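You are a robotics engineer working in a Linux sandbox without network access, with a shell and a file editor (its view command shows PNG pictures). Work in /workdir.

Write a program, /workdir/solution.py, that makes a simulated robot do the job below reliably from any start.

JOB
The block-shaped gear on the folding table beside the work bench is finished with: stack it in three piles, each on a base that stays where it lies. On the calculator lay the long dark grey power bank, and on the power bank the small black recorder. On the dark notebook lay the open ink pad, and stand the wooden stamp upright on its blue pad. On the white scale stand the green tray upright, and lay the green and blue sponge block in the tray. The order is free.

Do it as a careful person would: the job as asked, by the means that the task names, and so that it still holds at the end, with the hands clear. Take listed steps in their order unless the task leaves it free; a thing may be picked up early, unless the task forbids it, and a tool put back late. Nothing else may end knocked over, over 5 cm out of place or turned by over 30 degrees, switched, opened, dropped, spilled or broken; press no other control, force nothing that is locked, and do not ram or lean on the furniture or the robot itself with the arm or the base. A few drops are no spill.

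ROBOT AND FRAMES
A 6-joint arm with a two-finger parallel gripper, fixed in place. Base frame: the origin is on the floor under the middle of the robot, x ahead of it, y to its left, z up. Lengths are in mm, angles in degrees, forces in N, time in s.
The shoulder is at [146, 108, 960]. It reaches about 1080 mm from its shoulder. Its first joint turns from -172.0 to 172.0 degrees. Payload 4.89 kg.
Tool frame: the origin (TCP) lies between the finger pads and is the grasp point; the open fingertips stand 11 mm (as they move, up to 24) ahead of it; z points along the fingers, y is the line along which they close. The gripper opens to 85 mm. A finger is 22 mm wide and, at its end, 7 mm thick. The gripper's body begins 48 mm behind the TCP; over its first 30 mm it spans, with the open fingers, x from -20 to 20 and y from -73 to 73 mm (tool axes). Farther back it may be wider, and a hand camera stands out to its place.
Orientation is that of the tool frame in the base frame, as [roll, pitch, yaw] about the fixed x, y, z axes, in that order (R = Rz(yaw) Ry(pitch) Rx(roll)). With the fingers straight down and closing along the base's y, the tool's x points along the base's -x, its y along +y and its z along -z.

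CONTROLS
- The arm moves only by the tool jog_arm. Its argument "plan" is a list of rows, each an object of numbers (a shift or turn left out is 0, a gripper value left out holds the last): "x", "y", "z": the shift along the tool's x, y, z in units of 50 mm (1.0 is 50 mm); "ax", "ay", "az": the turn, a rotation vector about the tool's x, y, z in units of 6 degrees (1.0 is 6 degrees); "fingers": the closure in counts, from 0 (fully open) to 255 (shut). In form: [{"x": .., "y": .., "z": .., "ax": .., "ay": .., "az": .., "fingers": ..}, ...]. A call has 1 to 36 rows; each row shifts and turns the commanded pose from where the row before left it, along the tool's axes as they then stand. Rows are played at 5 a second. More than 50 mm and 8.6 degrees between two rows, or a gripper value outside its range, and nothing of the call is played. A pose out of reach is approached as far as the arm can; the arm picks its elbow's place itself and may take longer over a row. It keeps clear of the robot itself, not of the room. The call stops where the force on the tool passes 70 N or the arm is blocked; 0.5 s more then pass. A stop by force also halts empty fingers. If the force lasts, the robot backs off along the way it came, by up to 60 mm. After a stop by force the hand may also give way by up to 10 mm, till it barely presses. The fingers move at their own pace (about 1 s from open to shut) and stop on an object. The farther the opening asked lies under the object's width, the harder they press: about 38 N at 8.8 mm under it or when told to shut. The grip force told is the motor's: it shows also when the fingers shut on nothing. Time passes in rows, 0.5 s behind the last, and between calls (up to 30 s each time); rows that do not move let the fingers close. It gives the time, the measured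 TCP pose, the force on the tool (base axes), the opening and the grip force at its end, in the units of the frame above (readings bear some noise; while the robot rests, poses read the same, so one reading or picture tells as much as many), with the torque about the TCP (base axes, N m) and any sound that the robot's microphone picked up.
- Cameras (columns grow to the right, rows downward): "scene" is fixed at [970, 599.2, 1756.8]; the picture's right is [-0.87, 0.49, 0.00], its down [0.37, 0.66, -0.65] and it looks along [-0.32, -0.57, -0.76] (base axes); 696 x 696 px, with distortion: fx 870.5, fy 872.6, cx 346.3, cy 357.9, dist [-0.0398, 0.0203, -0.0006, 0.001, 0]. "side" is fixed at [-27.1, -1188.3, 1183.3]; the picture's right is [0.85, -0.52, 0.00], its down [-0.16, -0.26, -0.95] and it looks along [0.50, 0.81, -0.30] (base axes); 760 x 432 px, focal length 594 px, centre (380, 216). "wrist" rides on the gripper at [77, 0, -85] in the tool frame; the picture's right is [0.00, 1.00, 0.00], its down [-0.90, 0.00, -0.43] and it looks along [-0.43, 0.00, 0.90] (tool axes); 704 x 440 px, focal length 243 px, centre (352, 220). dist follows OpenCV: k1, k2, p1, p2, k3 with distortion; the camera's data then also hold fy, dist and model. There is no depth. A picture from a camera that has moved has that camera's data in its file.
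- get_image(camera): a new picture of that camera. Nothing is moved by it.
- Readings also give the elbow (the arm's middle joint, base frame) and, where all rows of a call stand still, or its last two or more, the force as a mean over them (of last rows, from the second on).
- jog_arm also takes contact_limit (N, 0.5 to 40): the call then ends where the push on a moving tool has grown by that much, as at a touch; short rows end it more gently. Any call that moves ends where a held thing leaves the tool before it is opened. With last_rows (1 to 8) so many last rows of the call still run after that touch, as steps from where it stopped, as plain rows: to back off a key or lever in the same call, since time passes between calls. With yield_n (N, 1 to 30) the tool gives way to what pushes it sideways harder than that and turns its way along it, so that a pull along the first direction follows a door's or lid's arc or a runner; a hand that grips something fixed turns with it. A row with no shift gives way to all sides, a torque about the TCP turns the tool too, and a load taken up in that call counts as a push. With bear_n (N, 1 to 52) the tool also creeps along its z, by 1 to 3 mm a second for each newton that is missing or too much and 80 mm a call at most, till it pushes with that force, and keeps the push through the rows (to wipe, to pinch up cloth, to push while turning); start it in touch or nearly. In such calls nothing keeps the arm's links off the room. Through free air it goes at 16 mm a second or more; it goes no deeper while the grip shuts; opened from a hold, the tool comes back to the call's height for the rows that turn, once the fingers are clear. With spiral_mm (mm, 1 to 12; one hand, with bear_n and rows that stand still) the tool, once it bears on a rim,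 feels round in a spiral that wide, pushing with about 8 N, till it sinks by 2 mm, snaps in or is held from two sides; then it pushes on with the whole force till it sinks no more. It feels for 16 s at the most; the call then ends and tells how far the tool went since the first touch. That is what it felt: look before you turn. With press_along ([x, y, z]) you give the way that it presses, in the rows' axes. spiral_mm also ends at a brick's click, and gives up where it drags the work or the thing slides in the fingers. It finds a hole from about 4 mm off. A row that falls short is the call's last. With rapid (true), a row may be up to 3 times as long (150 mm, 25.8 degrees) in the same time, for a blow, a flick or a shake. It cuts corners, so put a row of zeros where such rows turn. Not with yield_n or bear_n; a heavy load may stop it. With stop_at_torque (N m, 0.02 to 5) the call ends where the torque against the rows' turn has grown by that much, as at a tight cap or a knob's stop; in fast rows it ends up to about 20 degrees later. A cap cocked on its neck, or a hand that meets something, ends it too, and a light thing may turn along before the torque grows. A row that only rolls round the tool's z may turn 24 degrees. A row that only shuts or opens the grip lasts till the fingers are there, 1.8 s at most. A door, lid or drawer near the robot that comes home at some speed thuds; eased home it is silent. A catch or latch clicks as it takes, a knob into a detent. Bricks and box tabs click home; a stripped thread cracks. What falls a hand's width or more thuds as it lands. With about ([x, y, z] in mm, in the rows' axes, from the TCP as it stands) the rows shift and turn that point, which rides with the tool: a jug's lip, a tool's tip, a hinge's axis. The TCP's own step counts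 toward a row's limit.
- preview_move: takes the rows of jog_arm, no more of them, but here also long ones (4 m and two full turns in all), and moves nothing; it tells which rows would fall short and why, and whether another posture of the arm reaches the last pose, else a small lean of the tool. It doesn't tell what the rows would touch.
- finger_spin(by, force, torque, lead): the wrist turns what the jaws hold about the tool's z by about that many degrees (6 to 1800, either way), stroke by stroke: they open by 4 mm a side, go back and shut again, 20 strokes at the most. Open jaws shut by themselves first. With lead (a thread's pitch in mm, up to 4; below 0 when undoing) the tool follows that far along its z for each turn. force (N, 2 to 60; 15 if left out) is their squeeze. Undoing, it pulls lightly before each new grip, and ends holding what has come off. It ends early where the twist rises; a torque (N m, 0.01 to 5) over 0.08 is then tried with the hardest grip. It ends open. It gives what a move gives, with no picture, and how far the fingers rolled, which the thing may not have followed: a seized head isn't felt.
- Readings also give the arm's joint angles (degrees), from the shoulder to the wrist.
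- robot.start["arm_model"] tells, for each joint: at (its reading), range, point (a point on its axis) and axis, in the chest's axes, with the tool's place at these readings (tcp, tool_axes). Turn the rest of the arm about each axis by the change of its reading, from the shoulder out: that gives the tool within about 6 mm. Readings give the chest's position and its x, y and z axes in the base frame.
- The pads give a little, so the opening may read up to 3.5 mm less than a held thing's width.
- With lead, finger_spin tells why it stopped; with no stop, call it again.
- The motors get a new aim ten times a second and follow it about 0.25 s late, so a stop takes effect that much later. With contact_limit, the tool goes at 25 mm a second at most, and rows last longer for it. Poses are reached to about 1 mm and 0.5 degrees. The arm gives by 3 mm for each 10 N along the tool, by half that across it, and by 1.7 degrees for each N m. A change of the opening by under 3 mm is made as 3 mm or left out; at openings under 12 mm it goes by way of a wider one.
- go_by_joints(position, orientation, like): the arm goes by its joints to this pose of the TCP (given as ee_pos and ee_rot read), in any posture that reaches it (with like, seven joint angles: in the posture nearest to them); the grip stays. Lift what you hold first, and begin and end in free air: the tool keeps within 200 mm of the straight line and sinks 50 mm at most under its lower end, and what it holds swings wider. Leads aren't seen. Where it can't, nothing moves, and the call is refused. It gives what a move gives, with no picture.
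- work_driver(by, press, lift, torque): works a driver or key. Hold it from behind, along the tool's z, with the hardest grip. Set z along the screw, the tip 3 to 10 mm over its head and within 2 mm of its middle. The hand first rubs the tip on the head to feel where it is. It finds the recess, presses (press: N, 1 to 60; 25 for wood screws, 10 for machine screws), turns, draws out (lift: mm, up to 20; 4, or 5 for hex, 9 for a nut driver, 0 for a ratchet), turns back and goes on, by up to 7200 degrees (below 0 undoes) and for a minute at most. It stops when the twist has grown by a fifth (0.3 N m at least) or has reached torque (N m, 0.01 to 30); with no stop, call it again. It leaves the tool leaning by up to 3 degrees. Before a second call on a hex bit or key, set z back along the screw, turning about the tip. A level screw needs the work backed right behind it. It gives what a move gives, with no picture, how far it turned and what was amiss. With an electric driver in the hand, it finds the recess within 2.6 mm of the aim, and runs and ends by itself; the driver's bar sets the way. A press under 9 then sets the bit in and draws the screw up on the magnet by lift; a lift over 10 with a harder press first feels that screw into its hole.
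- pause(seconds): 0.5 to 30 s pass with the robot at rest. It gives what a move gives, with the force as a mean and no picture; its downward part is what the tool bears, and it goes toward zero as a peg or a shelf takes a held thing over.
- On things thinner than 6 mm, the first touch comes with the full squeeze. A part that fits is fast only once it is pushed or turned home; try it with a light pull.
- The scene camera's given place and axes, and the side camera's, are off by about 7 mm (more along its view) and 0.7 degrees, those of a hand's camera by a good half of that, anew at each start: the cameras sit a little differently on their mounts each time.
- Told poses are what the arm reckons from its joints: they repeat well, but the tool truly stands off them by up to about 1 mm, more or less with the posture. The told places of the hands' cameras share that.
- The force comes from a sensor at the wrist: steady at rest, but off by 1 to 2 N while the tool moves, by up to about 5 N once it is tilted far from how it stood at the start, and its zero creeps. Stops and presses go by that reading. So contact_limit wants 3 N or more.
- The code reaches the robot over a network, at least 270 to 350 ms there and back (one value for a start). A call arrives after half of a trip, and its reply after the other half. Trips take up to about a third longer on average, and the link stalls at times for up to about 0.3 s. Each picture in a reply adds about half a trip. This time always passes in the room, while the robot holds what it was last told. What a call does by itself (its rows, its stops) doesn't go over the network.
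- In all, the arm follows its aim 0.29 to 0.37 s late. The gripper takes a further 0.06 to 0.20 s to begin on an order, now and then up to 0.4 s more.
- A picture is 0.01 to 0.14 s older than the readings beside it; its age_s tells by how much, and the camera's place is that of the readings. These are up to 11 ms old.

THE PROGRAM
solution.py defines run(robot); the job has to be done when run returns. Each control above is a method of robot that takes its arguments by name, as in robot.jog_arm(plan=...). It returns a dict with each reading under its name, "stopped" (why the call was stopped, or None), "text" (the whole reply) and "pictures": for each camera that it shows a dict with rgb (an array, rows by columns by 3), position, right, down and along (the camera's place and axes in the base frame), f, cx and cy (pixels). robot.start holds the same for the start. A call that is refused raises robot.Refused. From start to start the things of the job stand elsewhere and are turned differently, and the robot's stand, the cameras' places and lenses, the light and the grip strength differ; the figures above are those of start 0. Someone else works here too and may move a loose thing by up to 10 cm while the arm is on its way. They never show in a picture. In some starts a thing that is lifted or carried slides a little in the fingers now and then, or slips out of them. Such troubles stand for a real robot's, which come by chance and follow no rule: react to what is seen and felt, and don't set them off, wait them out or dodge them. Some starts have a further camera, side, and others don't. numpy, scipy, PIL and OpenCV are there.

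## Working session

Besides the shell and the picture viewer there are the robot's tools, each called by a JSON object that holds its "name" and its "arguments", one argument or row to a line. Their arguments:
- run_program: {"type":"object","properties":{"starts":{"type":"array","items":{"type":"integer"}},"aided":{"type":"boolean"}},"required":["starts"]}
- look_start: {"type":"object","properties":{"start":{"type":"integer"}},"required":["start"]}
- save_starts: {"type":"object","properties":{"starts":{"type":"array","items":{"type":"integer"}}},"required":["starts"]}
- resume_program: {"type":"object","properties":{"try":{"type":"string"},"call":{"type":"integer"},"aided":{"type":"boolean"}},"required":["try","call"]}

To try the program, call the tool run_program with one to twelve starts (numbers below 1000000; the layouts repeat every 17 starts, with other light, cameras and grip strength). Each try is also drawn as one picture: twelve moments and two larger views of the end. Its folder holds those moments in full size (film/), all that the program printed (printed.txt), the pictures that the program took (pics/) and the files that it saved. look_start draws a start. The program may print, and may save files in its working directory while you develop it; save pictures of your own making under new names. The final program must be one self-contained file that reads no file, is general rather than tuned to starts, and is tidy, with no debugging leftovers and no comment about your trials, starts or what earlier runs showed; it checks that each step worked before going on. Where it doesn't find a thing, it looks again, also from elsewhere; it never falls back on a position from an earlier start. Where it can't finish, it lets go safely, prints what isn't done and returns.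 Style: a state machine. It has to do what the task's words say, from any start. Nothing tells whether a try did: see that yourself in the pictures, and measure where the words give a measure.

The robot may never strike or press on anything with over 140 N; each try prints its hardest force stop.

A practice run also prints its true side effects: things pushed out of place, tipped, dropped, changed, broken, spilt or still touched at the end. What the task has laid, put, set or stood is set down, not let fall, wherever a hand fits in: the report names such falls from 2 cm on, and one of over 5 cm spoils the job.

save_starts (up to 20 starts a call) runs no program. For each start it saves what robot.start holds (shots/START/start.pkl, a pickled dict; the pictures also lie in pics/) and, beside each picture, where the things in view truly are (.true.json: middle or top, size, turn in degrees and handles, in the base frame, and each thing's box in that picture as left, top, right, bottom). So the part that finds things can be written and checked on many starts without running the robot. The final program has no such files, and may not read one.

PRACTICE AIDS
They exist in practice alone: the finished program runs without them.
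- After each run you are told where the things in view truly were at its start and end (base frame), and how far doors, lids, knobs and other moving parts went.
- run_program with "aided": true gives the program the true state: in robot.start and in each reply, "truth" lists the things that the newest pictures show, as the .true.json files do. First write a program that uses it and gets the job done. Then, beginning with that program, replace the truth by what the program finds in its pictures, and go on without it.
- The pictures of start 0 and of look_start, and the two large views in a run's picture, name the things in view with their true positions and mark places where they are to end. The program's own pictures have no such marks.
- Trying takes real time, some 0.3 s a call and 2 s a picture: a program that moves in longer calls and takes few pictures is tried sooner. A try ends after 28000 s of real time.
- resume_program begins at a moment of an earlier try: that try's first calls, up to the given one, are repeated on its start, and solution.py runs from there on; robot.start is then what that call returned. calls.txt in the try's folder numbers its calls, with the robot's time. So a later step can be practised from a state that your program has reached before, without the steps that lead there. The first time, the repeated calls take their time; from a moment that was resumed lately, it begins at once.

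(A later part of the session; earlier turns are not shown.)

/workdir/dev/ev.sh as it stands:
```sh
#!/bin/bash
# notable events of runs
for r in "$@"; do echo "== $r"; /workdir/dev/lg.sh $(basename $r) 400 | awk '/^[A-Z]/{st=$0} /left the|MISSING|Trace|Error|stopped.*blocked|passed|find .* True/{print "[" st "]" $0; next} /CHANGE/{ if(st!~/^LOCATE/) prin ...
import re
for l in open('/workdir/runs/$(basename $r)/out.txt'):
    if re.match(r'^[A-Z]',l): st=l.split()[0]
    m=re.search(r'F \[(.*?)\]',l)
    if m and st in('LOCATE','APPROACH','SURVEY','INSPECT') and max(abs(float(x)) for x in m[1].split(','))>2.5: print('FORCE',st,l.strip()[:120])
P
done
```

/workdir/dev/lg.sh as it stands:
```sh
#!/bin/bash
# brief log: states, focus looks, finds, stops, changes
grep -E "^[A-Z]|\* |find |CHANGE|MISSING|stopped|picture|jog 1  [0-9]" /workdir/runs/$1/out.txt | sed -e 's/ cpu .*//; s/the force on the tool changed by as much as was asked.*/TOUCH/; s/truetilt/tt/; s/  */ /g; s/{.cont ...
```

{"name": "run_program", "arguments": {
  "starts": [17,18,19,20,21,22,23,24,25,26,27,29],
  "aided": true
}}

```text
start 17: the program ran to its end; ended at 450 s after 222 calls; force stops 0; side effects: none; picture: runs/010_start17/film.png
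truly, at the start (base frame, mm): power bank middle [540.0, -10.0, 714.0], turned 0.0 degrees; calculator middle [690.0, -100.0, 710.0], turned 0.0 degrees; small recorder middle [549.0, -155.0, 715.0], turned 0.0 degrees; ink pad middle [585.0, -530.0, 708.0], turned 66.0 degrees; notebook middle [900.0, 100.0, 706.0], turned -90.0 degrees; rubber stamp middle [546.0, 172.0, 734.0], turned -17.0 degrees; ink pad top [618.0, -545.0, 714.0], turned 66.0 degrees; green parts tray middle [700.0, -300.0, 717.0], turned -90.0 degrees; kitchen scale pan top [700.0, 138.0, 718.0], turned 0.0 degrees; sponge middle [570.0, -368.0, 716.0]; pass tray top [700.0, -300.0, 704.0], turned -90.0 degrees; power bank key middle [565.0, 49.0, 728.0], slid to -0.0 (shut 0.0, open 2.0); kitchen scale middle [700.0, 120.0, 709.0], turned 0.0 degrees; kitchen scale tare button middle [755.0, 34.0, 719.0], slid to -0.0 (shut 0.0, open 2.0)
truly, at the end (base frame, mm): power bank middle [690.0, -102.0, 730.0], turned 0.0 degrees; calculator middle [690.0, -100.0, 710.0], turned 0.0 degrees; small recorder middle [689.0, -120.0, 758.0], turned -2.0 degrees; ink pad middle [900.0, 96.0, 721.0], turned -180.0 degrees; notebook middle [900.0, 100.0, 706.0], turned -90.0 degrees; rubber stamp middle [898.0, 132.0, 761.0], turned 3.0 degrees; ink pad top [900.0, 132.0, 727.0], turned -180.0 degrees; green parts tray middle [701.0, 137.0, 735.0], turned -90.0 degrees; kitchen scale pan top [700.0, 138.0, 718.0], turned 0.0 degrees; sponge middle [701.0, 140.0, 738.0]; pass tray top [701.0, 137.0, 722.0], turned -90.0 degrees; power bank key middle [715.0, -44.0, 748.0], slid to -0.0 (shut 0.0, open 2.0); desk fan vanes middle [896.0, -256.0, 965.0], turned to 0.0 degrees (shut 0.0, open 180.0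); desk fan middle [889.0, -215.0, 899.0], turned 10.0 degrees; kitchen scale tare button middle [755.0, 34.0, 719.0], slid to -0.0 (shut 0.0, open 2.0); desk fan speed dial middle [901.0, -284.0, 747.0], turned to 0.0 degrees (shut 0.0, open 120.0)
truly, parts that move: power bank key slides from 0 (shut) to 2 (open) mm: -0 at the start, -0 to -0 on the way, -0 at the end; kitchen scale tare button slides from 0 (shut) to 2 (open) mm: -0 at the start, -0 to -0 on the way, -0 at the end; desk fan vanes turns from 0 (shut) to 180 (open) degrees: -0 at the start, -0 to -0 on the way, 0 at the end; desk fan speed dial turns from 0 (shut) to 120 (open) degrees: 0 at the start, 0 to 0 on the way, 0 at the end
All three piles are stacked.
END {'power bank': 1, 'recorder': 1, 'sponge': 4, 'ink pad': 2, 'stamp': 1, 'tray': 2} {} [222, 65]

start 18: the program ran to its end; ended at 623 s after 312 calls; force stops 0; side effects: none; picture: runs/010_start18/film.png
truly, at the start (base frame, mm): power bank middle [590.0, 40.0, 714.0], turned 0.0 degrees; calculator middle [740.0, -50.0, 710.0], turned 0.0 degrees; small recorder middle [624.0, -123.0, 715.0], turned 134.0 degrees; ink pad middle [658.0, -415.0, 708.0], turned 94.0 degrees; notebook middle [932.0, 122.0, 706.0], turned 180.0 degrees; rubber stamp middle [523.0, 185.0, 734.0], turned 171.0 degrees; ink pad top [694.0, -412.0, 714.0], turned 94.0 degrees; green parts tray middle [750.0, -250.0, 717.0], turned -90.0 degrees; kitchen scale pan top [750.0, 188.0, 718.0], turned 0.0 degrees; sponge middle [589.0, -241.0, 716.0]; pass tray top [750.0, -250.0, 704.0], turned -90.0 degrees; power bank key middle [615.0, 99.0, 728.0], slid to -0.0 (shut 0.0, open 2.0); kitchen scale middle [750.0, 170.0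, 709.0], turned 0.0 degrees; kitchen scale tare button middle [805.0, 84.0, 719.0], slid to -0.0 (shut 0.0, open 2.0)
truly, at the end (base frame, mm): power bank middle [740.0, -52.0, 730.0], turned 0.0 degrees; calculator middle [740.0, -50.0, 710.0], turned 0.0 degrees; small recorder middle [740.0, -66.0, 758.0], turned -180.0 degrees; ink pad middle [916.0, 135.0, 721.0], turned -180.0 degrees; notebook middle [932.0, 122.0, 706.0], turned 180.0 degrees; rubber stamp middle [917.0, 172.0, 761.0], turned -178.0 degrees; ink pad top [916.0, 171.0, 727.0], turned -180.0 degrees; green parts tray middle [749.0, 191.0, 735.0], turned -90.0 degrees; kitchen scale pan top [750.0, 188.0, 718.0], turned 0.0 degrees; sponge middle [749.0, 196.0, 738.0]; pass tray top [749.0, 191.0, 722.0], turned -90.0 degrees; power bank key middle [765.0, 6.0, 748.0], slid to -0.0 (shut 0.0, open 2.0); desk fan vanes middle [946.0, -206.0, 965.0], turned to 0.0 degrees (shut 0.0, open 180.0); desk fan middle [939.0, -165.0, 899.0], turned 10.0 degrees; kitchen scale tare button middle [805.0, 84.0, 719.0], slid to -0.0 (shut 0.0, open 2.0); kitchen scale middle [750.0, 170.0, 709.0], turned 0.0 degrees
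truly, parts that move: power bank key slides from 0 (shut) to 2 (open) mm: -0 at the start, -0 to -0 on the way, -0 at the end; kitchen scale tare button slides from 0 (shut) to 2 (open) mm: -0 at the start, -0 to -0 on the way, -0 at the end; desk fan vanes turns from 0 (shut) to 180 (open) degrees: -0 at the start, -0 to -0 on the way, 0 at the end; desk fan speed dial turns from 0 (shut) to 120 (open) degrees: 0 at the start, 0 to 0 on the way, 0 at the end
Not done: the sponge is not in its place on the tray.
END {'power bank': 1, 'recorder': 1, 'sponge': 10, 'ink pad': 2, 'stamp': 1, 'tray': 3} {'sponge': 1} [312, 91]

start 19: the program ran to its end; ended at 280 s after 142 calls; force stops 0; side effects: none; picture: runs/010_start19/film.png
truly, at the start (base frame, mm): power bank middle [576.0, -43.0, 714.0], turned 150.0 degrees; calculator middle [740.0, -100.0, 710.0], turned 0.0 degrees; small recorder middle [620.0, -219.0, 715.0], turned 180.0 degrees; ink pad middle [643.0, -524.0, 708.0], turned 77.0 degrees; notebook middle [950.0, 100.0, 706.0], turned -90.0 degrees; rubber stamp middle [584.0, 125.0, 734.0], turned -97.0 degrees; ink pad top [678.0, -532.0, 714.0], turned 77.0 degrees; green parts tray middle [750.0, -300.0, 717.0], turned -90.0 degrees; kitchen scale pan top [750.0, 138.0, 718.0], turned 0.0 degrees; sponge middle [628.0, -383.0, 716.0]; pass tray top [750.0, -300.0, 704.0], turned -90.0 degrees; kitchen scale middle [750.0, 120.0, 709.0], turned 0.0 degrees; power bank key middle [525.0, -81.0, 728.0], slid to -0.0 (shut 0.0, open 2.0); kitchen scale tare button middle [805.0, 34.0, 719.0], slid to -0.0 (shut 0.0, open 2.0)
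truly, at the end (base frame, mm): power bank middle [740.0, -100.0, 730.0], turned 0.0 degrees; calculator middle [740.0, -100.0, 710.0], turned 0.0 degrees; small recorder middle [738.0, -113.0, 758.0], turned -179.0 degrees; ink pad middle [951.0, 98.0, 721.0], turned -90.0 degrees; notebook middle [950.0, 100.0, 706.0], turned -90.0 degrees; rubber stamp middle [916.0, 98.0, 761.0], turned -90.0 degrees; ink pad top [915.0, 98.0, 727.0], turned -90.0 degrees; green parts tray middle [754.0, 138.0, 735.0], turned -90.0 degrees; kitchen scale pan top [750.0, 138.0, 718.0], turned 0.0 degrees; sponge middle [752.0, 134.0, 738.0]; pass tray top [754.0, 138.0, 722.0], turned -90.0 degrees; power bank key middle [765.0, -41.0, 748.0], slid to -0.0 (shut 0.0, open 2.0); desk fan vanes middle [946.0, -256.0, 965.0], turned to -0.0 degrees (shut 0.0, open 180.0); desk fan middle [939.0, -215.0, 899.0], turned 10.0 degrees; kitchen scale tare button middle [805.0, 34.0, 719.0], slid to -0.0 (shut 0.0, open 2.0); kitchen scale middle [750.0, 120.0, 709.0], turned 0.0 degrees
truly, parts that move: power bank key slides from 0 (shut) to 2 (open) mm: -0 at the start, -0 to -0 on the way, -0 at the end; kitchen scale tare button slides from 0 (shut) to 2 (open) mm: -0 at the start, -0 to -0 on the way, -0 at the end; desk fan vanes turns from 0 (shut) to 180 (open) degrees: -0 at the start, -0 to -0 on the way, -0 at the end; desk fan speed dial turns from 0 (shut) to 120 (open) degrees: 0 at the start, 0 to 0 on the way, 0 at the end
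All three piles are stacked.
END {'power bank': 1, 'recorder': 1, 'sponge': 1, 'ink pad': 1, 'stamp': 1, 'tray': 1} {} [142, 41]

start 20: the program ran to its end; ended at 294 s after 141 calls; force stops 0; side effects: none; picture: runs/010_start20/film.png
truly, at the start (base frame, mm): power bank middle [540.0, -60.0, 714.0], turned 0.0 degrees; calculator middle [690.0, -150.0, 710.0], turned 0.0 degrees; small recorder middle [549.0, -246.0, 715.0], turned -124.0 degrees; ink pad middle [568.0, -568.0, 708.0], turned 108.0 degrees; notebook middle [900.0, 50.0, 706.0], turned -90.0 degrees; rubber stamp middle [538.0, 84.0, 734.0], turned -156.0 degrees; ink pad top [602.0, -557.0, 714.0], turned 108.0 degrees; green parts tray middle [700.0, -350.0, 717.0], turned -90.0 degrees; kitchen scale pan top [700.0, 88.0, 718.0], turned 0.0 degrees; sponge middle [542.0, -415.0, 716.0]; pass tray top [700.0, -350.0, 704.0], turned -90.0 degrees; power bank key middle [565.0, -1.0, 728.0], slid to -0.0 (shut 0.0, open 2.0); kitchen scale tare button middle [755.0, -16.0, 719.0], slid to -0.0 (shut 0.0, open 2.0); kitchen scale middle [700.0, 70.0, 709.0], turned 0.0 degrees; desk fan vanes middle [896.0, -306.0, 965.0], turned to -0.0 degrees (shut 0.0, open 180.0); desk fan middle [889.0, -265.0, 899.0], turned 10.0 degrees
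truly, at the end (base frame, mm): power bank middle [691.0, -151.0, 730.0], turned 0.0 degrees; calculator middle [690.0, -150.0, 710.0], turned 0.0 degrees; small recorder middle [691.0, -165.0, 758.0], turned -179.0 degrees; ink pad middle [900.0, 47.0, 721.0], turned 180.0 degrees; notebook middle [900.0, 50.0, 706.0], turned -90.0 degrees; rubber stamp middle [901.0, 83.0, 761.0], turned 179.0 degrees; ink pad top [901.0, 83.0, 727.0], turned 180.0 degrees; green parts tray middle [698.0, 89.0, 735.0], turned -89.0 degrees; kitchen scale pan top [700.0, 88.0, 718.0], turned 0.0 degrees; sponge middle [698.0, 89.0, 738.0]; pass tray top [698.0, 89.0, 722.0], turned -89.0 degrees; power bank key middle [716.0, -93.0, 748.0], slid to -0.0 (shut 0.0, open 2.0); desk fan vanes middle [896.0, -306.0, 965.0], turned to -0.0 degrees (shut 0.0, open 180.0); desk fan middle [889.0, -265.0, 899.0], turned 10.0 degrees; kitchen scale tare button middle [755.0, -16.0, 719.0], slid to -0.0 (shut 0.0, open 2.0); desk fan speed dial middle [901.0, -334.0, 747.0], turned to 0.0 degrees (shut 0.0, open 120.0)
truly, parts that move: power bank key slides from 0 (shut) to 2 (open) mm: -0 at the start, -0 to -0 on the way, -0 at the end; kitchen scale tare button slides from 0 (shut) to 2 (open) mm: -0 at the start, -0 to -0 on the way, -0 at the end; desk fan vanes turns from 0 (shut) to 180 (open) degrees: -0 at the start, -0 to -0 on the way, -0 at the end; desk fan speed dial turns from 0 (shut) to 120 (open) degrees: 0 at the start, 0 to 0 on the way, 0 at the end
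All three piles are stacked.
END {'power bank': 1, 'recorder': 1, 'sponge': 1, 'ink pad': 1, 'stamp': 1, 'tray': 1} {} [141, 41]

start 21: the program ran to its end; ended at 273 s after 136 calls; force stops 0; side effects: none; picture: runs/010_start21/film.png
truly, at the start (base frame, mm): power bank middle [511.0, -55.0, 714.0], turned -161.0 degrees; calculator middle [655.0, -120.0, 710.0], turned -12.0 degrees; small recorder middle [530.0, -220.0, 715.0], turned 173.0 degrees; ink pad middle [606.0, -542.0, 708.0], turned -131.0 degrees; notebook middle [904.0, 67.0, 706.0], turned 3.0 degrees; rubber stamp middle [487.0, 214.0, 734.0], turned -21.0 degrees; ink pad top [579.0, -518.0, 714.0], turned -131.0 degrees; green parts tray middle [700.0, -300.0, 717.0], turned -90.0 degrees; kitchen scale pan top [700.0, 138.0, 718.0], turned 0.0 degrees; sponge middle [547.0, -348.0, 716.0]; pass tray top [700.0, -300.0, 704.0], turned -90.0 degrees; power bank key middle [507.0, -119.0, 728.0], slid to -0.0 (shut 0.0, open 2.0); desk fan vanes middle [896.0, -256.0, 965.0], turned to -0.0 degrees (shut 0.0, open 180.0); desk fan middle [889.0, -215.0, 899.0], turned 10.0 degrees; folding table middle [750.0, -251.0, 350.0], turned -84.0 degrees
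truly, at the end (base frame, mm): power bank middle [656.0, -120.0, 730.0], turned 168.0 degrees; calculator middle [655.0, -120.0, 710.0], turned -12.0 degrees; small recorder middle [659.0, -111.0, 760.0], turned 168.0 degrees; ink pad middle [893.0, 81.0, 721.0], turned -176.0 degrees; notebook middle [904.0, 67.0, 706.0], turned 3.0 degrees; rubber stamp middle [889.0, 117.0, 761.0], turned 5.0 degrees; ink pad top [891.0, 117.0, 727.0], turned -176.0 degrees; green parts tray middle [702.0, 139.0, 735.0], turned -90.0 degrees; kitchen scale pan top [700.0, 138.0, 718.0], turned 0.0 degrees; sponge middle [702.0, 142.0, 738.0]; pass tray top [702.0, 139.0, 722.0], turned -90.0 degrees; power bank key middle [619.0, -173.0, 741.0], slid to -0.0 (shut 0.0, open 2.0); desk fan vanes middle [896.0, -256.0, 965.0], turned to -0.0 degrees (shut 0.0, open 180.0); desk fan middle [889.0, -215.0, 899.0], turned 10.0 degrees; kitchen scale tare button middle [755.0, 34.0, 719.0], slid to -0.0 (shut 0.0, open 2.0); desk fan speed dial middle [901.0, -284.0, 747.0], turned to 0.0 degrees (shut 0.0, open 120.0)
truly, parts that move: power bank key slides from 0 (shut) to 2 (open) mm: -0 at the start, -0 to -0 on the way, -0 at the end; desk fan vanes turns from 0 (shut) to 180 (open) degrees: -0 at the start, -0 to -0 on the way, -0 at the end; desk fan speed dial turns from 0 (shut) to 120 (open) degrees: 0 at the start, 0 to 0 on the way, 0 at the end; kitchen scale tare button slides from 0 (shut) to 2 (open) mm: -0 at the start, -0 to -0 on the way, -0 at the end
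All three piles are stacked.
END {'power bank': 1, 'recorder': 1, 'sponge': 1, 'ink pad': 1, 'stamp': 1, 'tray': 1} {} [136, 39]

start 22: the program ran to its end; ended at 291 s after 141 calls; force stops 0; side effects: none; picture: runs/010_start22/film.png
truly, at the start (base frame, mm): power bank middle [538.0, 1.0, 714.0], turned -17.0 degrees; calculator middle [690.0, -100.0, 710.0], turned 0.0 degrees; small recorder middle [524.0, -176.0, 715.0], turned -99.0 degrees; ink pad middle [627.0, -611.0, 708.0], turned -88.0 degrees; notebook middle [918.0, 125.0, 706.0], turned -177.0 degrees; rubber stamp middle [501.0, 203.0, 734.0], turned 83.0 degrees; ink pad top [591.0, -612.0, 714.0], turned -88.0 degrees; green parts tray middle [700.0, -300.0, 717.0], turned -90.0 degrees; kitchen scale pan top [700.0, 138.0, 718.0], turned 0.0 degrees; sponge middle [600.0, -458.0, 716.0]; pass tray top [700.0, -300.0, 704.0], turned -90.0 degrees; power bank key middle [579.0, 50.0, 728.0], slid to -0.0 (shut 0.0, open 2.0)
truly, at the end (base frame, mm): power bank middle [691.0, -99.0, 730.0], turned -180.0 degrees; calculator middle [690.0, -100.0, 710.0], turned 0.0 degrees; small recorder middle [690.0, -87.0, 760.0], turned -180.0 degrees; ink pad middle [915.0, 123.0, 721.0], turned -87.0 degrees; notebook middle [918.0, 125.0, 706.0], turned -177.0 degrees; rubber stamp middle [878.0, 123.0, 761.0], turned 93.0 degrees; ink pad top [879.0, 121.0, 727.0], turned -87.0 degrees; green parts tray middle [701.0, 138.0, 735.0], turned -90.0 degrees; kitchen scale pan top [700.0, 138.0, 718.0], turned 0.0 degrees; sponge middle [701.0, 137.0, 738.0]; pass tray top [701.0, 138.0, 722.0], turned -90.0 degrees; power bank key middle [667.0, -159.0, 741.0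], slid to -0.0 (shut 0.0, open 2.0); desk fan vanes middle [896.0, -256.0, 965.0], turned to -0.0 degrees (shut 0.0, open 180.0); desk fan middle [889.0, -215.0, 899.0], turned 10.0 degrees; kitchen scale tare button middle [755.0, 34.0, 719.0], slid to -0.0 (shut 0.0, open 2.0); desk fan speed dial middle [901.0, -284.0, 747.0], turned to 0.0 degrees (shut 0.0, open 120.0)
truly, parts that move: power bank key slides from 0 (shut) to 2 (open) mm: -0 at the start, -0 to -0 on the way, -0 at the end; desk fan vanes turns from 0 (shut) to 180 (open) degrees: -0 at the start, -0 to -0 on the way, -0 at the end; desk fan speed dial turns from 0 (shut) to 120 (open) degrees: 0 at the start, 0 to 0 on the way, 0 at the end; kitchen scale tare button slides from 0 (shut) to 2 (open) mm: -0 at the start, -0 to -0 on the way, -0 at the end
All three piles are stacked.
END {'power bank': 1, 'recorder': 1, 'sponge': 1, 'ink pad': 1, 'stamp': 1, 'tray': 1} {} [141, 41]

start 23: the program ran to its end; ended at 262 s after 132 calls; force stops 0; side effects: none; picture: runs/010_start23/film.png
truly, at the start (base frame, mm): power bank middle [574.0, -20.0, 714.0], turned 19.0 degrees; calculator middle [740.0, -100.0, 710.0], turned 0.0 degrees; small recorder middle [605.0, -204.0, 715.0], turned -64.0 degrees; ink pad middle [675.0, -517.0, 708.0], turned -20.0 degrees; notebook middle [950.0, 100.0, 706.0], turned -90.0 degrees; rubber stamp middle [565.0, 202.0, 734.0], turned 59.0 degrees; ink pad top [663.0, -551.0, 714.0], turned -20.0 degrees; green parts tray middle [750.0, -300.0, 717.0], turned -90.0 degrees; kitchen scale pan top [750.0, 138.0, 718.0], turned 0.0 degrees; sponge middle [625.0, -353.0, 716.0]; pass tray top [750.0, -300.0, 704.0], turned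 -90.0 degrees; power bank key middle [579.0, 44.0, 728.0], slid to -0.0 (shut 0.0, open 2.0); kitchen scale tare button middle [805.0, 34.0, 719.0], slid to -0.0 (shut 0.0, open 2.0); desk fan vanes middle [946.0, -256.0, 965.0], turned to -0.0 degrees (shut 0.0, open 180.0); kitchen scale middle [750.0, 120.0, 709.0], turned 0.0 degrees; desk fan middle [939.0, -215.0, 899.0], turned 10.0 degrees
truly, at the end (base frame, mm): power bank middle [741.0, -100.0, 730.0], turned 0.0 degrees; calculator middle [740.0, -100.0, 710.0], turned 0.0 degrees; small recorder middle [740.0, -114.0, 758.0], turned 0.0 degrees; ink pad middle [952.0, 96.0, 721.0], turned -90.0 degrees; notebook middle [950.0, 100.0, 706.0], turned -90.0 degrees; rubber stamp middle [917.0, 95.0, 761.0], turned 90.0 degrees; ink pad top [916.0, 96.0, 727.0], turned -90.0 degrees; green parts tray middle [751.0, 138.0, 735.0], turned -90.0 degrees; kitchen scale pan top [750.0, 138.0, 718.0], turned 0.0 degrees; sponge middle [751.0, 139.0, 738.0]; pass tray top [751.0, 138.0, 722.0], turned -90.0 degrees; power bank key middle [767.0, -42.0, 748.0], slid to -0.0 (shut 0.0, open 2.0); desk fan vanes middle [946.0, -256.0, 965.0], turned to -0.0 degrees (shut 0.0, open 180.0); desk fan middle [939.0, -215.0, 899.0], turned 10.0 degrees; kitchen scale tare button middle [805.0, 34.0, 719.0], slid to -0.0 (shut 0.0, open 2.0); desk fan speed dial middle [951.0, -284.0, 747.0], turned to 0.0 degrees (shut 0.0, open 120.0)
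truly, parts that move: power bank key slides from 0 (shut) to 2 (open) mm: -0 at the start, -0 to -0 on the way, -0 at the end; kitchen scale tare button slides from 0 (shut) to 2 (open) mm: -0 at the start, -0 to -0 on the way, -0 at the end; desk fan vanes turns from 0 (shut) to 180 (open) degrees: -0 at the start, -0 to -0 on the way, -0 at the end; desk fan speed dial turns from 0 (shut) to 120 (open) degrees: 0 at the start, 0 to 0 on the way, 0 at the end
All three piles are stacked.
END {'power bank': 1, 'recorder': 1, 'sponge': 1, 'ink pad': 1, 'stamp': 1, 'tray': 1} {} [132, 37]

start 24: the program ran to its end; ended at 274 s after 133 calls; force stops 0; side effects: none; picture: runs/010_start24/film.png
truly, at the start (base frame, mm): power bank middle [571.0, -23.0, 714.0], turned 14.0 degrees; calculator middle [740.0, -100.0, 710.0], turned 0.0 degrees; small recorder middle [600.0, -180.0, 715.0], turned -90.0 degrees; ink pad middle [686.0, -487.0, 708.0], turned 174.0 degrees; notebook middle [958.0, 106.0, 706.0], turned -91.0 degrees; rubber stamp middle [529.0, 178.0, 734.0], turned -118.0 degrees; ink pad top [690.0, -451.0, 714.0], turned 174.0 degrees; green parts tray middle [750.0, -300.0, 717.0], turned -90.0 degrees; kitchen scale pan top [750.0, 138.0, 718.0], turned 0.0 degrees; sponge middle [635.0, -283.0, 716.0]; pass tray top [750.0, -300.0, 704.0], turned -90.0 degrees; power bank key middle [581.0, 40.0, 728.0], slid to -0.0 (shut 0.0, open 2.0); kitchen scale middle [750.0, 120.0, 709.0], turned 0.0 degrees; kitchen scale tare button middle [805.0, 34.0, 719.0], slid to -0.0 (shut 0.0, open 2.0)
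truly, at the end (base frame, mm): power bank middle [740.0, -100.0, 730.0], turned 1.0 degrees; calculator middle [740.0, -100.0, 710.0], turned 0.0 degrees; small recorder middle [742.0, -114.0, 758.0], turned -179.0 degrees; ink pad middle [960.0, 105.0, 721.0], turned -91.0 degrees; notebook middle [958.0, 106.0, 706.0], turned -91.0 degrees; rubber stamp middle [926.0, 106.0, 761.0], turned -91.0 degrees; ink pad top [924.0, 105.0, 727.0], turned -91.0 degrees; green parts tray middle [753.0, 140.0, 735.0], turned -90.0 degrees; kitchen scale pan top [750.0, 138.0, 718.0], turned 0.0 degrees; sponge middle [753.0, 140.0, 738.0]; pass tray top [753.0, 140.0, 722.0], turned -90.0 degrees; power bank key middle [765.0, -41.0, 748.0], slid to -0.0 (shut 0.0, open 2.0); desk fan vanes middle [946.0, -256.0, 965.0], turned to -0.0 degrees (shut 0.0, open 180.0); desk fan middle [939.0, -215.0, 899.0], turned 10.0 degrees; kitchen scale tare button middle [805.0, 34.0, 719.0], slid to -0.0 (shut 0.0, open 2.0); desk fan speed dial middle [951.0, -284.0, 747.0], turned to 0.0 degrees (shut 0.0, open 120.0)
truly, parts that move: power bank key slides from 0 (shut) to 2 (open) mm: -0 at the start, -0 to -0 on the way, -0 at the end; kitchen scale tare button slides from 0 (shut) to 2 (open) mm: -0 at the start, -0 to -0 on the way, -0 at the end; desk fan vanes turns from 0 (shut) to 180 (open) degrees: -0 at the start, -0 to -0 on the way, -0 at the end; desk fan speed dial turns from 0 (shut) to 120 (open) degrees: 0 at the start, 0 to 0 on the way, 0 at the end
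All three piles are stacked.
END {'power bank': 1, 'recorder': 1, 'sponge': 1, 'ink pad': 1, 'stamp': 1, 'tray': 1} {} [133, 38]

start 25: the program ran to its end; ended at 276 s after 136 calls; force stops 0; side effects: none; picture: runs/010_start25/film.png
truly, at the start (base frame, mm): power bank middle [590.0, -60.0, 714.0], turned 0.0 degrees; calculator middle [740.0, -150.0, 710.0], turned 0.0 degrees; small recorder middle [638.0, -271.0, 715.0], turned 4.0 degrees; ink pad middle [621.0, -574.0, 708.0], turned 107.0 degrees; notebook middle [942.0, 105.0, 706.0], turned -175.0 degrees; rubber stamp middle [555.0, 144.0, 734.0], turned -177.0 degrees; ink pad top [656.0, -564.0, 714.0], turned 107.0 degrees; green parts tray middle [750.0, -350.0, 717.0], turned -90.0 degrees; kitchen scale pan top [750.0, 88.0, 718.0], turned 0.0 degrees; sponge middle [604.0, -400.0, 716.0]; pass tray top [750.0, -350.0, 704.0], turned -90.0 degrees; power bank key middle [615.0, -1.0, 728.0], slid to -0.0 (shut 0.0, open 2.0)
truly, at the end (base frame, mm): power bank middle [741.0, -149.0, 730.0], turned 0.0 degrees; calculator middle [740.0, -150.0, 710.0], turned 0.0 degrees; small recorder middle [742.0, -164.0, 758.0], turned 0.0 degrees; ink pad middle [940.0, 103.0, 721.0], turned -176.0 degrees; notebook middle [942.0, 105.0, 706.0], turned -175.0 degrees; rubber stamp middle [938.0, 139.0, 761.0], turned -168.0 degrees; ink pad top [937.0, 139.0, 727.0], turned -176.0 degrees; green parts tray middle [749.0, 89.0, 735.0], turned -90.0 degrees; kitchen scale pan top [750.0, 88.0, 718.0], turned 0.0 degrees; sponge middle [749.0, 89.0, 738.0]; pass tray top [749.0, 89.0, 722.0], turned -90.0 degrees; desk fan vanes middle [946.0, -306.0, 965.0], turned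 to -0.0 degrees (shut 0.0, open 180.0); power bank key middle [766.0, -91.0, 748.0], slid to -0.0 (shut 0.0, open 2.0); desk fan middle [939.0, -265.0, 899.0], turned 10.0 degrees; kitchen scale tare button middle [805.0, -16.0, 719.0], slid to -0.0 (shut 0.0, open 2.0); desk fan speed dial middle [951.0, -334.0, 747.0], turned to 0.0 degrees (shut 0.0, open 120.0)
truly, parts that move: power bank key slides from 0 (shut) to 2 (open) mm: -0 at the start, -0 to -0 on the way, -0 at the end; desk fan vanes turns from 0 (shut) to 180 (open) degrees: -0 at the start, -0 to -0 on the way, -0 at the end; desk fan speed dial turns from 0 (shut) to 120 (open) degrees: 0 at the start, 0 to 0 on the way, 0 at the end; kitchen scale tare button slides from 0 (shut) to 2 (open) mm: -0 at the start, -0 to -0 on the way, -0 at the end
All three piles are stacked.
END {'power bank': 1, 'recorder': 1, 'sponge': 1, 'ink pad': 1, 'stamp': 1, 'tray': 1} {'stamp': 1} [136, 39]

start 26: the program ran to its end; ended at 560 s after 255 calls; force stops 0; side effects: none; picture: runs/010_start26/film.png
truly, at the start (base frame, mm): power bank middle [540.0, -60.0, 714.0], turned 0.0 degrees; calculator middle [690.0, -150.0, 710.0], turned 0.0 degrees; small recorder middle [540.0, -210.0, 715.0], turned 141.0 degrees; ink pad middle [589.0, -572.0, 708.0], turned 58.0 degrees; notebook middle [900.0, 50.0, 706.0], turned -90.0 degrees; rubber stamp middle [479.0, 150.0, 734.0], turned -78.0 degrees; ink pad top [620.0, -591.0, 714.0], turned 58.0 degrees; green parts tray middle [700.0, -350.0, 717.0], turned -90.0 degrees; kitchen scale pan top [700.0, 88.0, 718.0], turned 0.0 degrees; sponge middle [550.0, -328.0, 716.0]; pass tray top [700.0, -350.0, 704.0], turned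 -90.0 degrees; folding table middle [749.0, -301.0, 350.0], turned -84.0 degrees; power bank key middle [565.0, -1.0, 728.0], slid to -0.0 (shut 0.0, open 2.0)
truly, at the end (base frame, mm): power bank middle [690.0, -148.0, 730.0], turned 0.0 degrees; calculator middle [690.0, -150.0, 710.0], turned 0.0 degrees; small recorder middle [689.0, -163.0, 758.0], turned -180.0 degrees; ink pad middle [901.0, 45.0, 721.0], turned -180.0 degrees; notebook middle [900.0, 50.0, 706.0], turned -90.0 degrees; rubber stamp middle [904.0, 80.0, 761.0], turned 3.0 degrees; ink pad top [901.0, 81.0, 727.0], turned -180.0 degrees; green parts tray middle [700.0, 88.0, 735.0], turned -90.0 degrees; kitchen scale pan top [700.0, 88.0, 718.0], turned 0.0 degrees; sponge middle [700.0, 86.0, 738.0]; pass tray top [700.0, 88.0, 722.0], turned -90.0 degrees; power bank key middle [715.0, -90.0, 748.0], slid to -0.0 (shut 0.0, open 2.0); desk fan vanes middle [896.0, -306.0, 965.0], turned to 0.0 degrees (shut 0.0, open 180.0); desk fan middle [889.0, -265.0, 899.0], turned 10.0 degrees; kitchen scale tare button middle [755.0, -16.0, 719.0], slid to -0.0 (shut 0.0, open 2.0); desk fan speed dial middle [901.0, -334.0, 747.0], turned to 0.0 degrees (shut 0.0, open 120.0)
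truly, parts that move: power bank key slides from 0 (shut) to 2 (open) mm: -0 at the start, -0 to -0 on the way, -0 at the end; desk fan vanes turns from 0 (shut) to 180 (open) degrees: -0 at the start, -0 to -0 on the way, 0 at the end; desk fan speed dial turns from 0 (shut) to 120 (open) degrees: 0 at the start, 0 to 0 on the way, 0 at the end; kitchen scale tare button slides from 0 (shut) to 2 (open) mm: -0 at the start, -0 to -0 on the way, -0 at the end
Not done: the sponge is not in its place on the tray.
END {'power bank': 1, 'recorder': 1, 'sponge': 10, 'ink pad': 1, 'stamp': 1, 'tray': 5} {} [255, 83]

start 27: the program ran to its end; ended at 274 s after 134 calls; force stops 0; side effects: none; picture: runs/010_start27/film.png
truly, at the start (base frame, mm): power bank middle [540.0, -10.0, 714.0], turned 0.0 degrees; calculator middle [657.0, -138.0, 710.0], turned 176.0 degrees; small recorder middle [537.0, -202.0, 715.0], turned 154.0 degrees; ink pad middle [626.0, -593.0, 708.0], turned -92.0 degrees; notebook middle [910.0, 179.0, 706.0], turned 0.0 degrees; rubber stamp middle [483.0, 220.0, 734.0], turned 85.0 degrees; ink pad top [590.0, -592.0, 714.0], turned -92.0 degrees; green parts tray middle [700.0, -300.0, 717.0], turned -90.0 degrees; kitchen scale pan top [700.0, 138.0, 718.0], turned 0.0 degrees; sponge middle [585.0, -326.0, 716.0]; pass tray top [700.0, -300.0, 704.0], turned -90.0 degrees; power bank key middle [565.0, 49.0, 728.0], slid to -0.0 (shut 0.0, open 2.0); kitchen scale middle [700.0, 120.0, 709.0], turned 0.0 degrees; kitchen scale tare button middle [755.0, 34.0, 719.0], slid to -0.0 (shut 0.0, open 2.0)
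truly, at the end (base frame, mm): power bank middle [657.0, -137.0, 730.0], turned -4.0 degrees; calculator middle [657.0, -138.0, 710.0], turned 176.0 degrees; small recorder middle [656.0, -148.0, 760.0], turned 177.0 degrees; ink pad middle [913.0, 179.0, 721.0], turned -89.0 degrees; notebook middle [910.0, 179.0, 706.0], turned 1.0 degrees; rubber stamp middle [878.0, 177.0, 761.0], turned 91.0 degrees; ink pad top [877.0, 178.0, 727.0], turned -89.0 degrees; green parts tray middle [700.0, 138.0, 735.0], turned -89.0 degrees; kitchen scale pan top [700.0, 138.0, 718.0], turned 0.0 degrees; sponge middle [700.0, 140.0, 738.0]; pass tray top [700.0, 138.0, 722.0], turned -89.0 degrees; power bank key middle [686.0, -79.0, 741.0], slid to -0.0 (shut 0.0, open 2.0); desk fan vanes middle [896.0, -256.0, 965.0], turned to -0.0 degrees (shut 0.0, open 180.0); desk fan middle [889.0, -215.0, 899.0], turned 10.0 degrees; kitchen scale tare button middle [755.0, 34.0, 719.0], slid to -0.0 (shut 0.0, open 2.0); desk fan speed dial middle [901.0, -284.0, 747.0], turned to 0.0 degrees (shut 0.0, open 120.0)
truly, parts that move: power bank key slides from 0 (shut) to 2 (open) mm: -0 at the start, -0 to -0 on the way, -0 at the end; kitchen scale tare button slides from 0 (shut) to 2 (open) mm: -0 at the start, -0 to -0 on the way, -0 at the end; desk fan vanes turns from 0 (shut) to 180 (open) degrees: -0 at the start, -0 to -0 on the way, -0 at the end; desk fan speed dial turns from 0 (shut) to 120 (open) degrees: 0 at the start, 0 to 0 on the way, 0 at the end
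All three piles are stacked.
END {'power bank': 1, 'recorder': 1, 'sponge': 1, 'ink pad': 1, 'stamp': 1, 'tray': 1} {} [134, 38]

start 29: the program ran to its end; ended at 359 s after 181 calls; force stops 0; side effects: none; picture: runs/010_start29/film.png
truly, at the start (base frame, mm): power bank middle [590.0, -10.0, 714.0], turned 0.0 degrees; calculator middle [740.0, -100.0, 710.0], turned 0.0 degrees; small recorder middle [605.0, -213.0, 715.0], turned -60.0 degrees; ink pad middle [667.0, -584.0, 708.0], turned -172.0 degrees; notebook middle [950.0, 100.0, 706.0], turned -90.0 degrees; rubber stamp middle [591.0, 134.0, 734.0], turned 56.0 degrees; ink pad top [662.0, -548.0, 714.0], turned -172.0 degrees; green parts tray middle [750.0, -300.0, 717.0], turned -90.0 degrees; kitchen scale pan top [750.0, 138.0, 718.0], turned 0.0 degrees; sponge middle [605.0, -355.0, 716.0]; pass tray top [750.0, -300.0, 704.0], turned -90.0 degrees
truly, at the end (base frame, mm): power bank middle [741.0, -102.0, 730.0], turned -1.0 degrees; calculator middle [740.0, -100.0, 710.0], turned 0.0 degrees; small recorder middle [741.0, -115.0, 758.0], turned -1.0 degrees; ink pad middle [951.0, 94.0, 721.0], turned -90.0 degrees; notebook middle [950.0, 100.0, 706.0], turned -90.0 degrees; rubber stamp middle [920.0, 92.0, 761.0], turned 91.0 degrees; ink pad top [915.0, 94.0, 727.0], turned -90.0 degrees; green parts tray middle [752.0, 140.0, 735.0], turned -90.0 degrees; kitchen scale pan top [750.0, 138.0, 718.0], turned 0.0 degrees; sponge middle [752.0, 139.0, 738.0]; pass tray top [752.0, 140.0, 722.0], turned -90.0 degrees; desk fan vanes middle [946.0, -256.0, 965.0], turned to -0.0 degrees (shut 0.0, open 180.0); power bank key middle [767.0, -45.0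, 748.0], slid to -0.0 (shut 0.0, open 2.0); desk fan middle [939.0, -215.0, 899.0], turned 10.0 degrees; kitchen scale tare button middle [805.0, 34.0, 719.0], slid to -0.0 (shut 0.0, open 2.0); desk fan speed dial middle [951.0, -284.0, 747.0], turned to 0.0 degrees (shut 0.0, open 120.0)
truly, parts that move: desk fan vanes turns from 0 (shut) to 180 (open) degrees: -0 at the start, -0 to -0 on the way, -0 at the end; desk fan speed dial turns from 0 (shut) to 120 (open) degrees: 0 at the start, 0 to 0 on the way, 0 at the end; power bank key slides from 0 (shut) to 2 (open) mm: -0 at the start, -0 to -0 on the way, -0 at the end; kitchen scale tare button slides from 0 (shut) to 2 (open) mm: -0 at the start, -0 to -0 on the way, -0 at the end
All three piles are stacked.
END {'power bank': 2, 'recorder': 2, 'sponge': 1, 'ink pad': 2, 'stamp': 1, 'tray': 1} {} [181, 49]
```

```bash
cd /workdir; dev/ev.sh runs/010_start{19,20,21,22,23,24,25,27,29} | grep -v "^SURVEY None\|^END" | sed 's/; the commanded.*//' ; for s in 17 18 26; do echo "=== $s"; dev/lg.sh 010_start$s 150 | awk '/^APPROACH sponge/{p=1} p' | grep -vE "^(REACH|GRIP|SET_DOWN|RELEASE)|jog 1 [0-9]" | head -34; done
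```

```text
== runs/010_start19
== runs/010_start20
[APPROACH ink pad notebook] CHANGE ink pad [568, -568, 708] -> [592, -587, 708] 0
== runs/010_start21
== runs/010_start22
[APPROACH power bank calculator] CHANGE power bank [538, 1, 714] -> [546, 31, 714] 0
== runs/010_start23
== runs/010_start24
== runs/010_start25
[SURVEY None None] find stamp False 3 0.30 MISSING nopose
SURVEY stamp None
== runs/010_start27
== runs/010_start29
[CARRY power bank calculator] #17 jog 8 [698, -86.5, 766.1] [-179.8, -2.2, 89.7] F [-0.6, 0.1, 0.3] w 68.4 0.0 t 39.0 stopped in row 7: the held thing left the tool
[LOCATE power bank calculator] find power bank True 1 0.73 at [627, -55, 700] tilt 0 err [0.4, 0.1, -0] yaw -0.8 tt 0
[LOCATE power bank calculator] find power bank True 2 0.71 at [628, -55, 700] tilt 0 err [0.7, 0.2, 0] yaw -0.7 tt 0
[CARRY recorder power bank] #50 jog 10 [699.7, -129.1, 784.1] [-179.6, -1.8, 74.8] F [-0.2, 0.4, -0.5] w 50.4 0.1 t 100.4 stopped in row 8: the held thing left the tool
[LOCATE recorder power bank] find recorder True 1 0.67 at [641, -150, 700] tilt 0 err [-2.2, -1.5, -7] yaw 0.7 tt 8
[LOCATE recorder power bank] find recorder True 2 0.67 at [645, -148, 709] tilt 7 err [0.4, -0.2, 1.7] yaw -0.4 tt 8
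[CARRY ink pad notebook] #111 jog 36 [660.1, 82.7, 783.3] [180, -0.3, -114.1] F [-0.1, 0.6, -0.3] w 62.3 0.1 t 228.2 stopped in row 32: the held thing left the tool
[LOCATE ink pad notebook] find ink pad True 1 0.67 at [659, 35, 723] tilt 18 err [1.7, -0.1, -2.2] yaw -0.5 tt 21
[LOCATE ink pad notebook] find ink pad True 2 0.67 at [659, 35, 725] tilt 21 err [0.9, 0.1, -0.2] yaw -0.1 tt 21
=== 17
APPROACH sponge tray
p15 * sponge 0.70/1.00 0.70/1.00 at [570, -368, 700] tilt 0 err [0.3, -0.2, -0.5] yaw nan tt None from 151
p16 * sponge 0.57/0.92 0.57/0.92 at [571, -369, 700] tilt 0 err [0.8, -0.5, -0.5] yaw nan tt None from 131
CARRY sponge tray
 #58 jog 31 c4 [696.8, -298.8, 740.5] [-179.9, 15.1, -179.9] F [0.2, 0.4, 2.4] w 48.0 6.0 t 112.8 stopped in row 27: TOUCH
LOCATE sponge tray
 CHANGE sponge [702, -298, 760] -> [701, -299, 720] None
p18 * sponge 0.44/1.00 0.49/1.00 at [701, -298, 704] tilt 0 err [-0, 1, -0.5] yaw nan tt None from 243
LOCATE notebook tray
p19 * notebook 0.55/0.78 0.55/1.00 at [899, 99, 700] tilt 0 err [-0.8, -1.5, -0] yaw -0.0 tt 0 from 242
LOCATE ink pad tray
p20 * ink pad 0.75/1.00 at [584, -530, 700] tilt 0 err [-1, -0.3, 0.5] yaw -0.0 tt 0 from 239
APPROACH ink pad notebook
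p21 * ink pad 0.71/0.94 at [586, -530, 700] tilt 0 err [0.7, 0.1, 0.5] yaw -0.1 tt 0 from 147
p22 * ink pad 0.69/0.92 0.69/0.92 at [585, -530, 700] tilt 0 err [0.7, -0.2, 0.5] yaw 0.1 tt 0 from 132
CARRY ink pad notebook
 #77 jog 36 [556.4, 33.9, 763] [-179.7, 0.3, 137] F [-0.5, 0, -0.3] w 62.1 0.1 t 161.7 stopped in row 26: the held thing left the tool; the commanded 
LOCATE ink pad notebook
 CHANGE ink pad [585, -530, 708] -> [515, -22, 708] 0
 find ink pad True 1 0.73 at [515, -21, 700] tilt 0 err [-0.2, 1.4, 0.5] yaw 0.6 tt 0
p24 * ink pad 0.67/1.00 0.67/1.00 at [515, -23, 700] tilt 0 err [-0.2, -1.1, 0.5] yaw 0.6 tt 0 from 272
 find ink pad True 2 0.67 at [515, -22, 700] tilt 0 err [-0.2, 0.3, 0.5] yaw 1.2 tt 0
APPROACH ink pad notebook
p25 * ink pad 0.73/0.94 at [515, -22, 700] tilt 0 err [0.5, 0.5, 0.5] yaw 0.6 tt 0 from 149
p26 * ink pad 0.73/0.92 at [515, -22, 700] tilt 0 err [0.6, 0.6, 0.5] yaw 0.6 tt 0 from 132
CARRY ink pad notebook
 #97 jog 21 c4 [899.9, 132.1, 737.6] [-179.9, 0.4, -179.9] F [-0.4, 0.4, -0.4] w 72.3 33.9 t 200.2 stopped in row 12: TOUCH
LOCATE ink pad notebook
 CHANGE ink pad [899, 97, 738] -> [900, 96, 721] 0
p29 * ink pad 0.65/1.00 0.66/1.00 at [901, 97, 712] tilt 0 err [1.3, 1.4, -0.5] yaw 0.2 tt 0 from 241
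LOCATE stamp notebook
p30 * stamp 0.54/1.00 0.55/1.00 at [546, 173, 700] tilt 0 err [-0.2, 0.8, -0] yaw 0.1 tt 0 from 244
APPROACH stamp ink pad
p31 * stamp 0.52/1.00 0.53/1.00 at [546, 172, 700] tilt 0 err [0.3, 0.3, -0] yaw -1.1 tt 0 from 176
=== 18
APPROACH sponge tray
p14 * sponge 0.67/1.00 0.68/1.00 at [589, -241, 700] tilt 0 err [-0.3, 0.5, -0.5] yaw nan tt None from 143
p15 * sponge 0.59/0.90 0.59/0.90 at [589, -241, 700] tilt 0 err [0.2, 0.3, -0.5] yaw nan tt None from 124
CARRY sponge tray
 #56 jog 32 c4 [745.9, -249.3, 740.1] [179.9, 15.4, -179.9] F [0.4, 0.3, 2.8] w 47.3 6.0 t 117.6 stopped in row 28: TOUCH
LOCATE sponge tray
 CHANGE sponge [751, -249, 761] -> [750, -249, 720] None
p17 * sponge 0.49/1.00 0.51/1.00 at [750, -248, 704] tilt 0 err [-0.3, 1.2, -0.5] yaw nan tt None from 237
LOCATE notebook tray
p18 * notebook 0.77/0.93 at [931, 122, 700] tilt 0 err [-1, 0.1, -0] yaw 0.2 tt 0 from 237
APPROACH ink pad notebook
p19 * ink pad 0.73/0.95 at [658, -414, 700] tilt 0 err [-0.1, 1.2, 0.5] yaw 0.7 tt 0 from 143
p20 * ink pad 0.68/0.93 0.68/0.93 at [658, -414, 700] tilt 0 err [0.1, 1, 0.5] yaw 0.7 tt 0 from 127
CARRY ink pad notebook
 #73 jog 35 [615, -290.7, 743.9] [-179.8, 0.6, 112.5] F [0.1, -0.5, -0.5] w 62.0 0.3 t 155.0 stopped in row 7: the held thing left the tool; the comma
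LOCATE ink pad notebook
 CHANGE ink pad [658, -415, 708] -> [591, -346, 708] 0
 find ink pad True 1 0.78 at [590, -345, 700] tilt 0 err [-0.9, 1.4, 0.5] yaw -0.0 tt 0
p22 * ink pad 0.71/1.00 at [590, -346, 700] tilt 0 err [-0.9, 0.4, 0.5] yaw 0.3 tt 0 from 265
 find ink pad True 2 0.75 at [590, -345, 700] tilt 0 err [-0.9, 1, 0.5] yaw 0.2 tt 0
APPROACH ink pad notebook
p23 * ink pad 0.73/0.95 at [590, -345, 700] tilt 0 err [-0.8, 1.1, 0.5] yaw 0.1 tt 0 from 143
p24 * ink pad 0.69/0.93 0.69/0.93 at [590, -345, 700] tilt 0 err [-0.7, 1.1, 0.5] yaw 0.1 tt 0 from 127
CARRY ink pad notebook
 #93 jog 21 c4 [914.4, 171.5, 737.7] [-179.5, 0.3, -179.5] F [0.3, 0, 1.3] w 72.4 26.9 t 198.3 stopped in row 12: TOUCH
LOCATE ink pad notebook
 CHANGE ink pad [916, 135, 738] -> [916, 135, 721] 0
p27 * ink pad 0.75/1.00 at [916, 136, 712] tilt 0 err [0.3, 1.3, -0.5] yaw 0.6 tt 0 from 236
LOCATE stamp notebook
p28 * stamp 0.56/1.00 0.57/1.00 at [522, 186, 700] tilt 0 err [-0.7, 0.8, -0] yaw 0.1 tt 0 from 237
APPROACH stamp ink pad
p29 * stamp 0.47/1.00 0.47/1.00 at [522, 186, 700] tilt 0 err [-1.2, 0.6, -0] yaw -0.7 tt 0 from 169
p30 * stamp 0.49/1.00 0.49/1.00 at [522, 186, 700] tilt 0 err [-1.2, 1.1, -0] yaw -0.2 tt 0 from 133
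CARRY stamp ink pad
=== 26
APPROACH sponge tray
p16 * sponge 0.71/1.00 at [551, -328, 700] tilt 0 err [1.2, 0.3, -0.5] yaw nan tt None from 150
p17 * sponge 0.61/0.90 0.61/0.90 at [551, -328, 700] tilt 0 err [0.9, 0.1, -0.5] yaw nan tt None from 129
CARRY sponge tray
 #60 jog 31 c4 [695.5, -352.2, 740.4] [-179.6, 15, -180] F [0.6, 0.6, 3.1] w 47.6 5.9 t 123.4 stopped in row 27: TOUCH
LOCATE sponge tray
 CHANGE sponge [700, -352, 760] -> [698, -352, 720] None
p19 * sponge 0.51/1.00 0.52/1.00 at [698, -353, 704] tilt 0 err [-0.1, -0.9, -0.5] yaw nan tt None from 243
LOCATE notebook tray
p20 * notebook 0.54/1.00 0.55/1.00 at [901, 48, 700] tilt 0 err [0.7, -1.8, -0] yaw 0.2 tt 0 from 242
LOCATE ink pad tray
p21 * ink pad 0.79/1.00 at [588, -573, 700] tilt 0 err [-0.4, -0.8, 0.5] yaw -0.2 tt 0 from 243
APPROACH ink pad notebook
p22 * ink pad 0.77/0.94 at [589, -573, 700] tilt 0 err [0.4, -1, 0.5] yaw -0.3 tt 0 from 148
p23 * ink pad 0.73/0.92 at [589, -573, 700] tilt 0 err [0.3, -0.9, 0.5] yaw -0.1 tt 0 from 132
CARRY ink pad notebook
 #84 jog 21 c4 [901.4, 81.2, 738.4] [179.9, 0.1, -179.8] F [-0.7, 0.4, 1.3] w 72.4 39.5 t 176.8 stopped in row 12: TOUCH
LOCATE ink pad notebook
 CHANGE ink pad [901, 45, 737] -> [901, 45, 721] 0
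p26 * ink pad 0.77/1.00 at [901, 44, 712] tilt 0 err [0.5, -0.5, -0.5] yaw 0.4 tt 0 from 242
LOCATE stamp notebook
p27 * stamp 0.59/1.00 0.59/1.00 at [479, 148, 700] tilt 0 err [0.5, -1.5, 0] yaw -0.8 tt 0 from 240
APPROACH stamp ink pad
p28 * stamp 0.58/1.00 0.58/1.00 at [479, 150, 700] tilt 0 err [0.3, -0.2, 0] yaw -2.1 tt 0 from 174
p29 * stamp 0.57/1.00 0.57/1.00 at [479, 150, 700] tilt 0 err [0.4, 0.1, 0] yaw -1.4 tt 0 from 139
CARRY stamp ink pad
 #107 jog 28 c4 [904.1, 81.6, 788.5] [-179.7, 0.3, -179.3] F [0.5, 0.6, 1] w 28.3 34.7 t 220.5 stopped in row 13: TOUCH
LOCATE stamp ink pad
 CHANGE rubber stamp [904, 81, 780] -> [904, 80, 761] 0
p33 * stamp 0.81/1.00 at [903, 79, 726] tilt 0 err [-0.7, -1.1, -1] yaw -0.2 tt 0 from 242
APPROACH tray scale
p34 * tray 0.81/0.91 at [699, -350, 700] tilt 0 err [0.9, -0.1, 0.5] yaw -0.2 tt 0 from 190
p35 * tray 0.74/0.84 at [699, -350, 700] tilt 0 err [0.8, -0.3, 0.5] yaw -0.2 tt 0 from 155
CARRY tray scale
```

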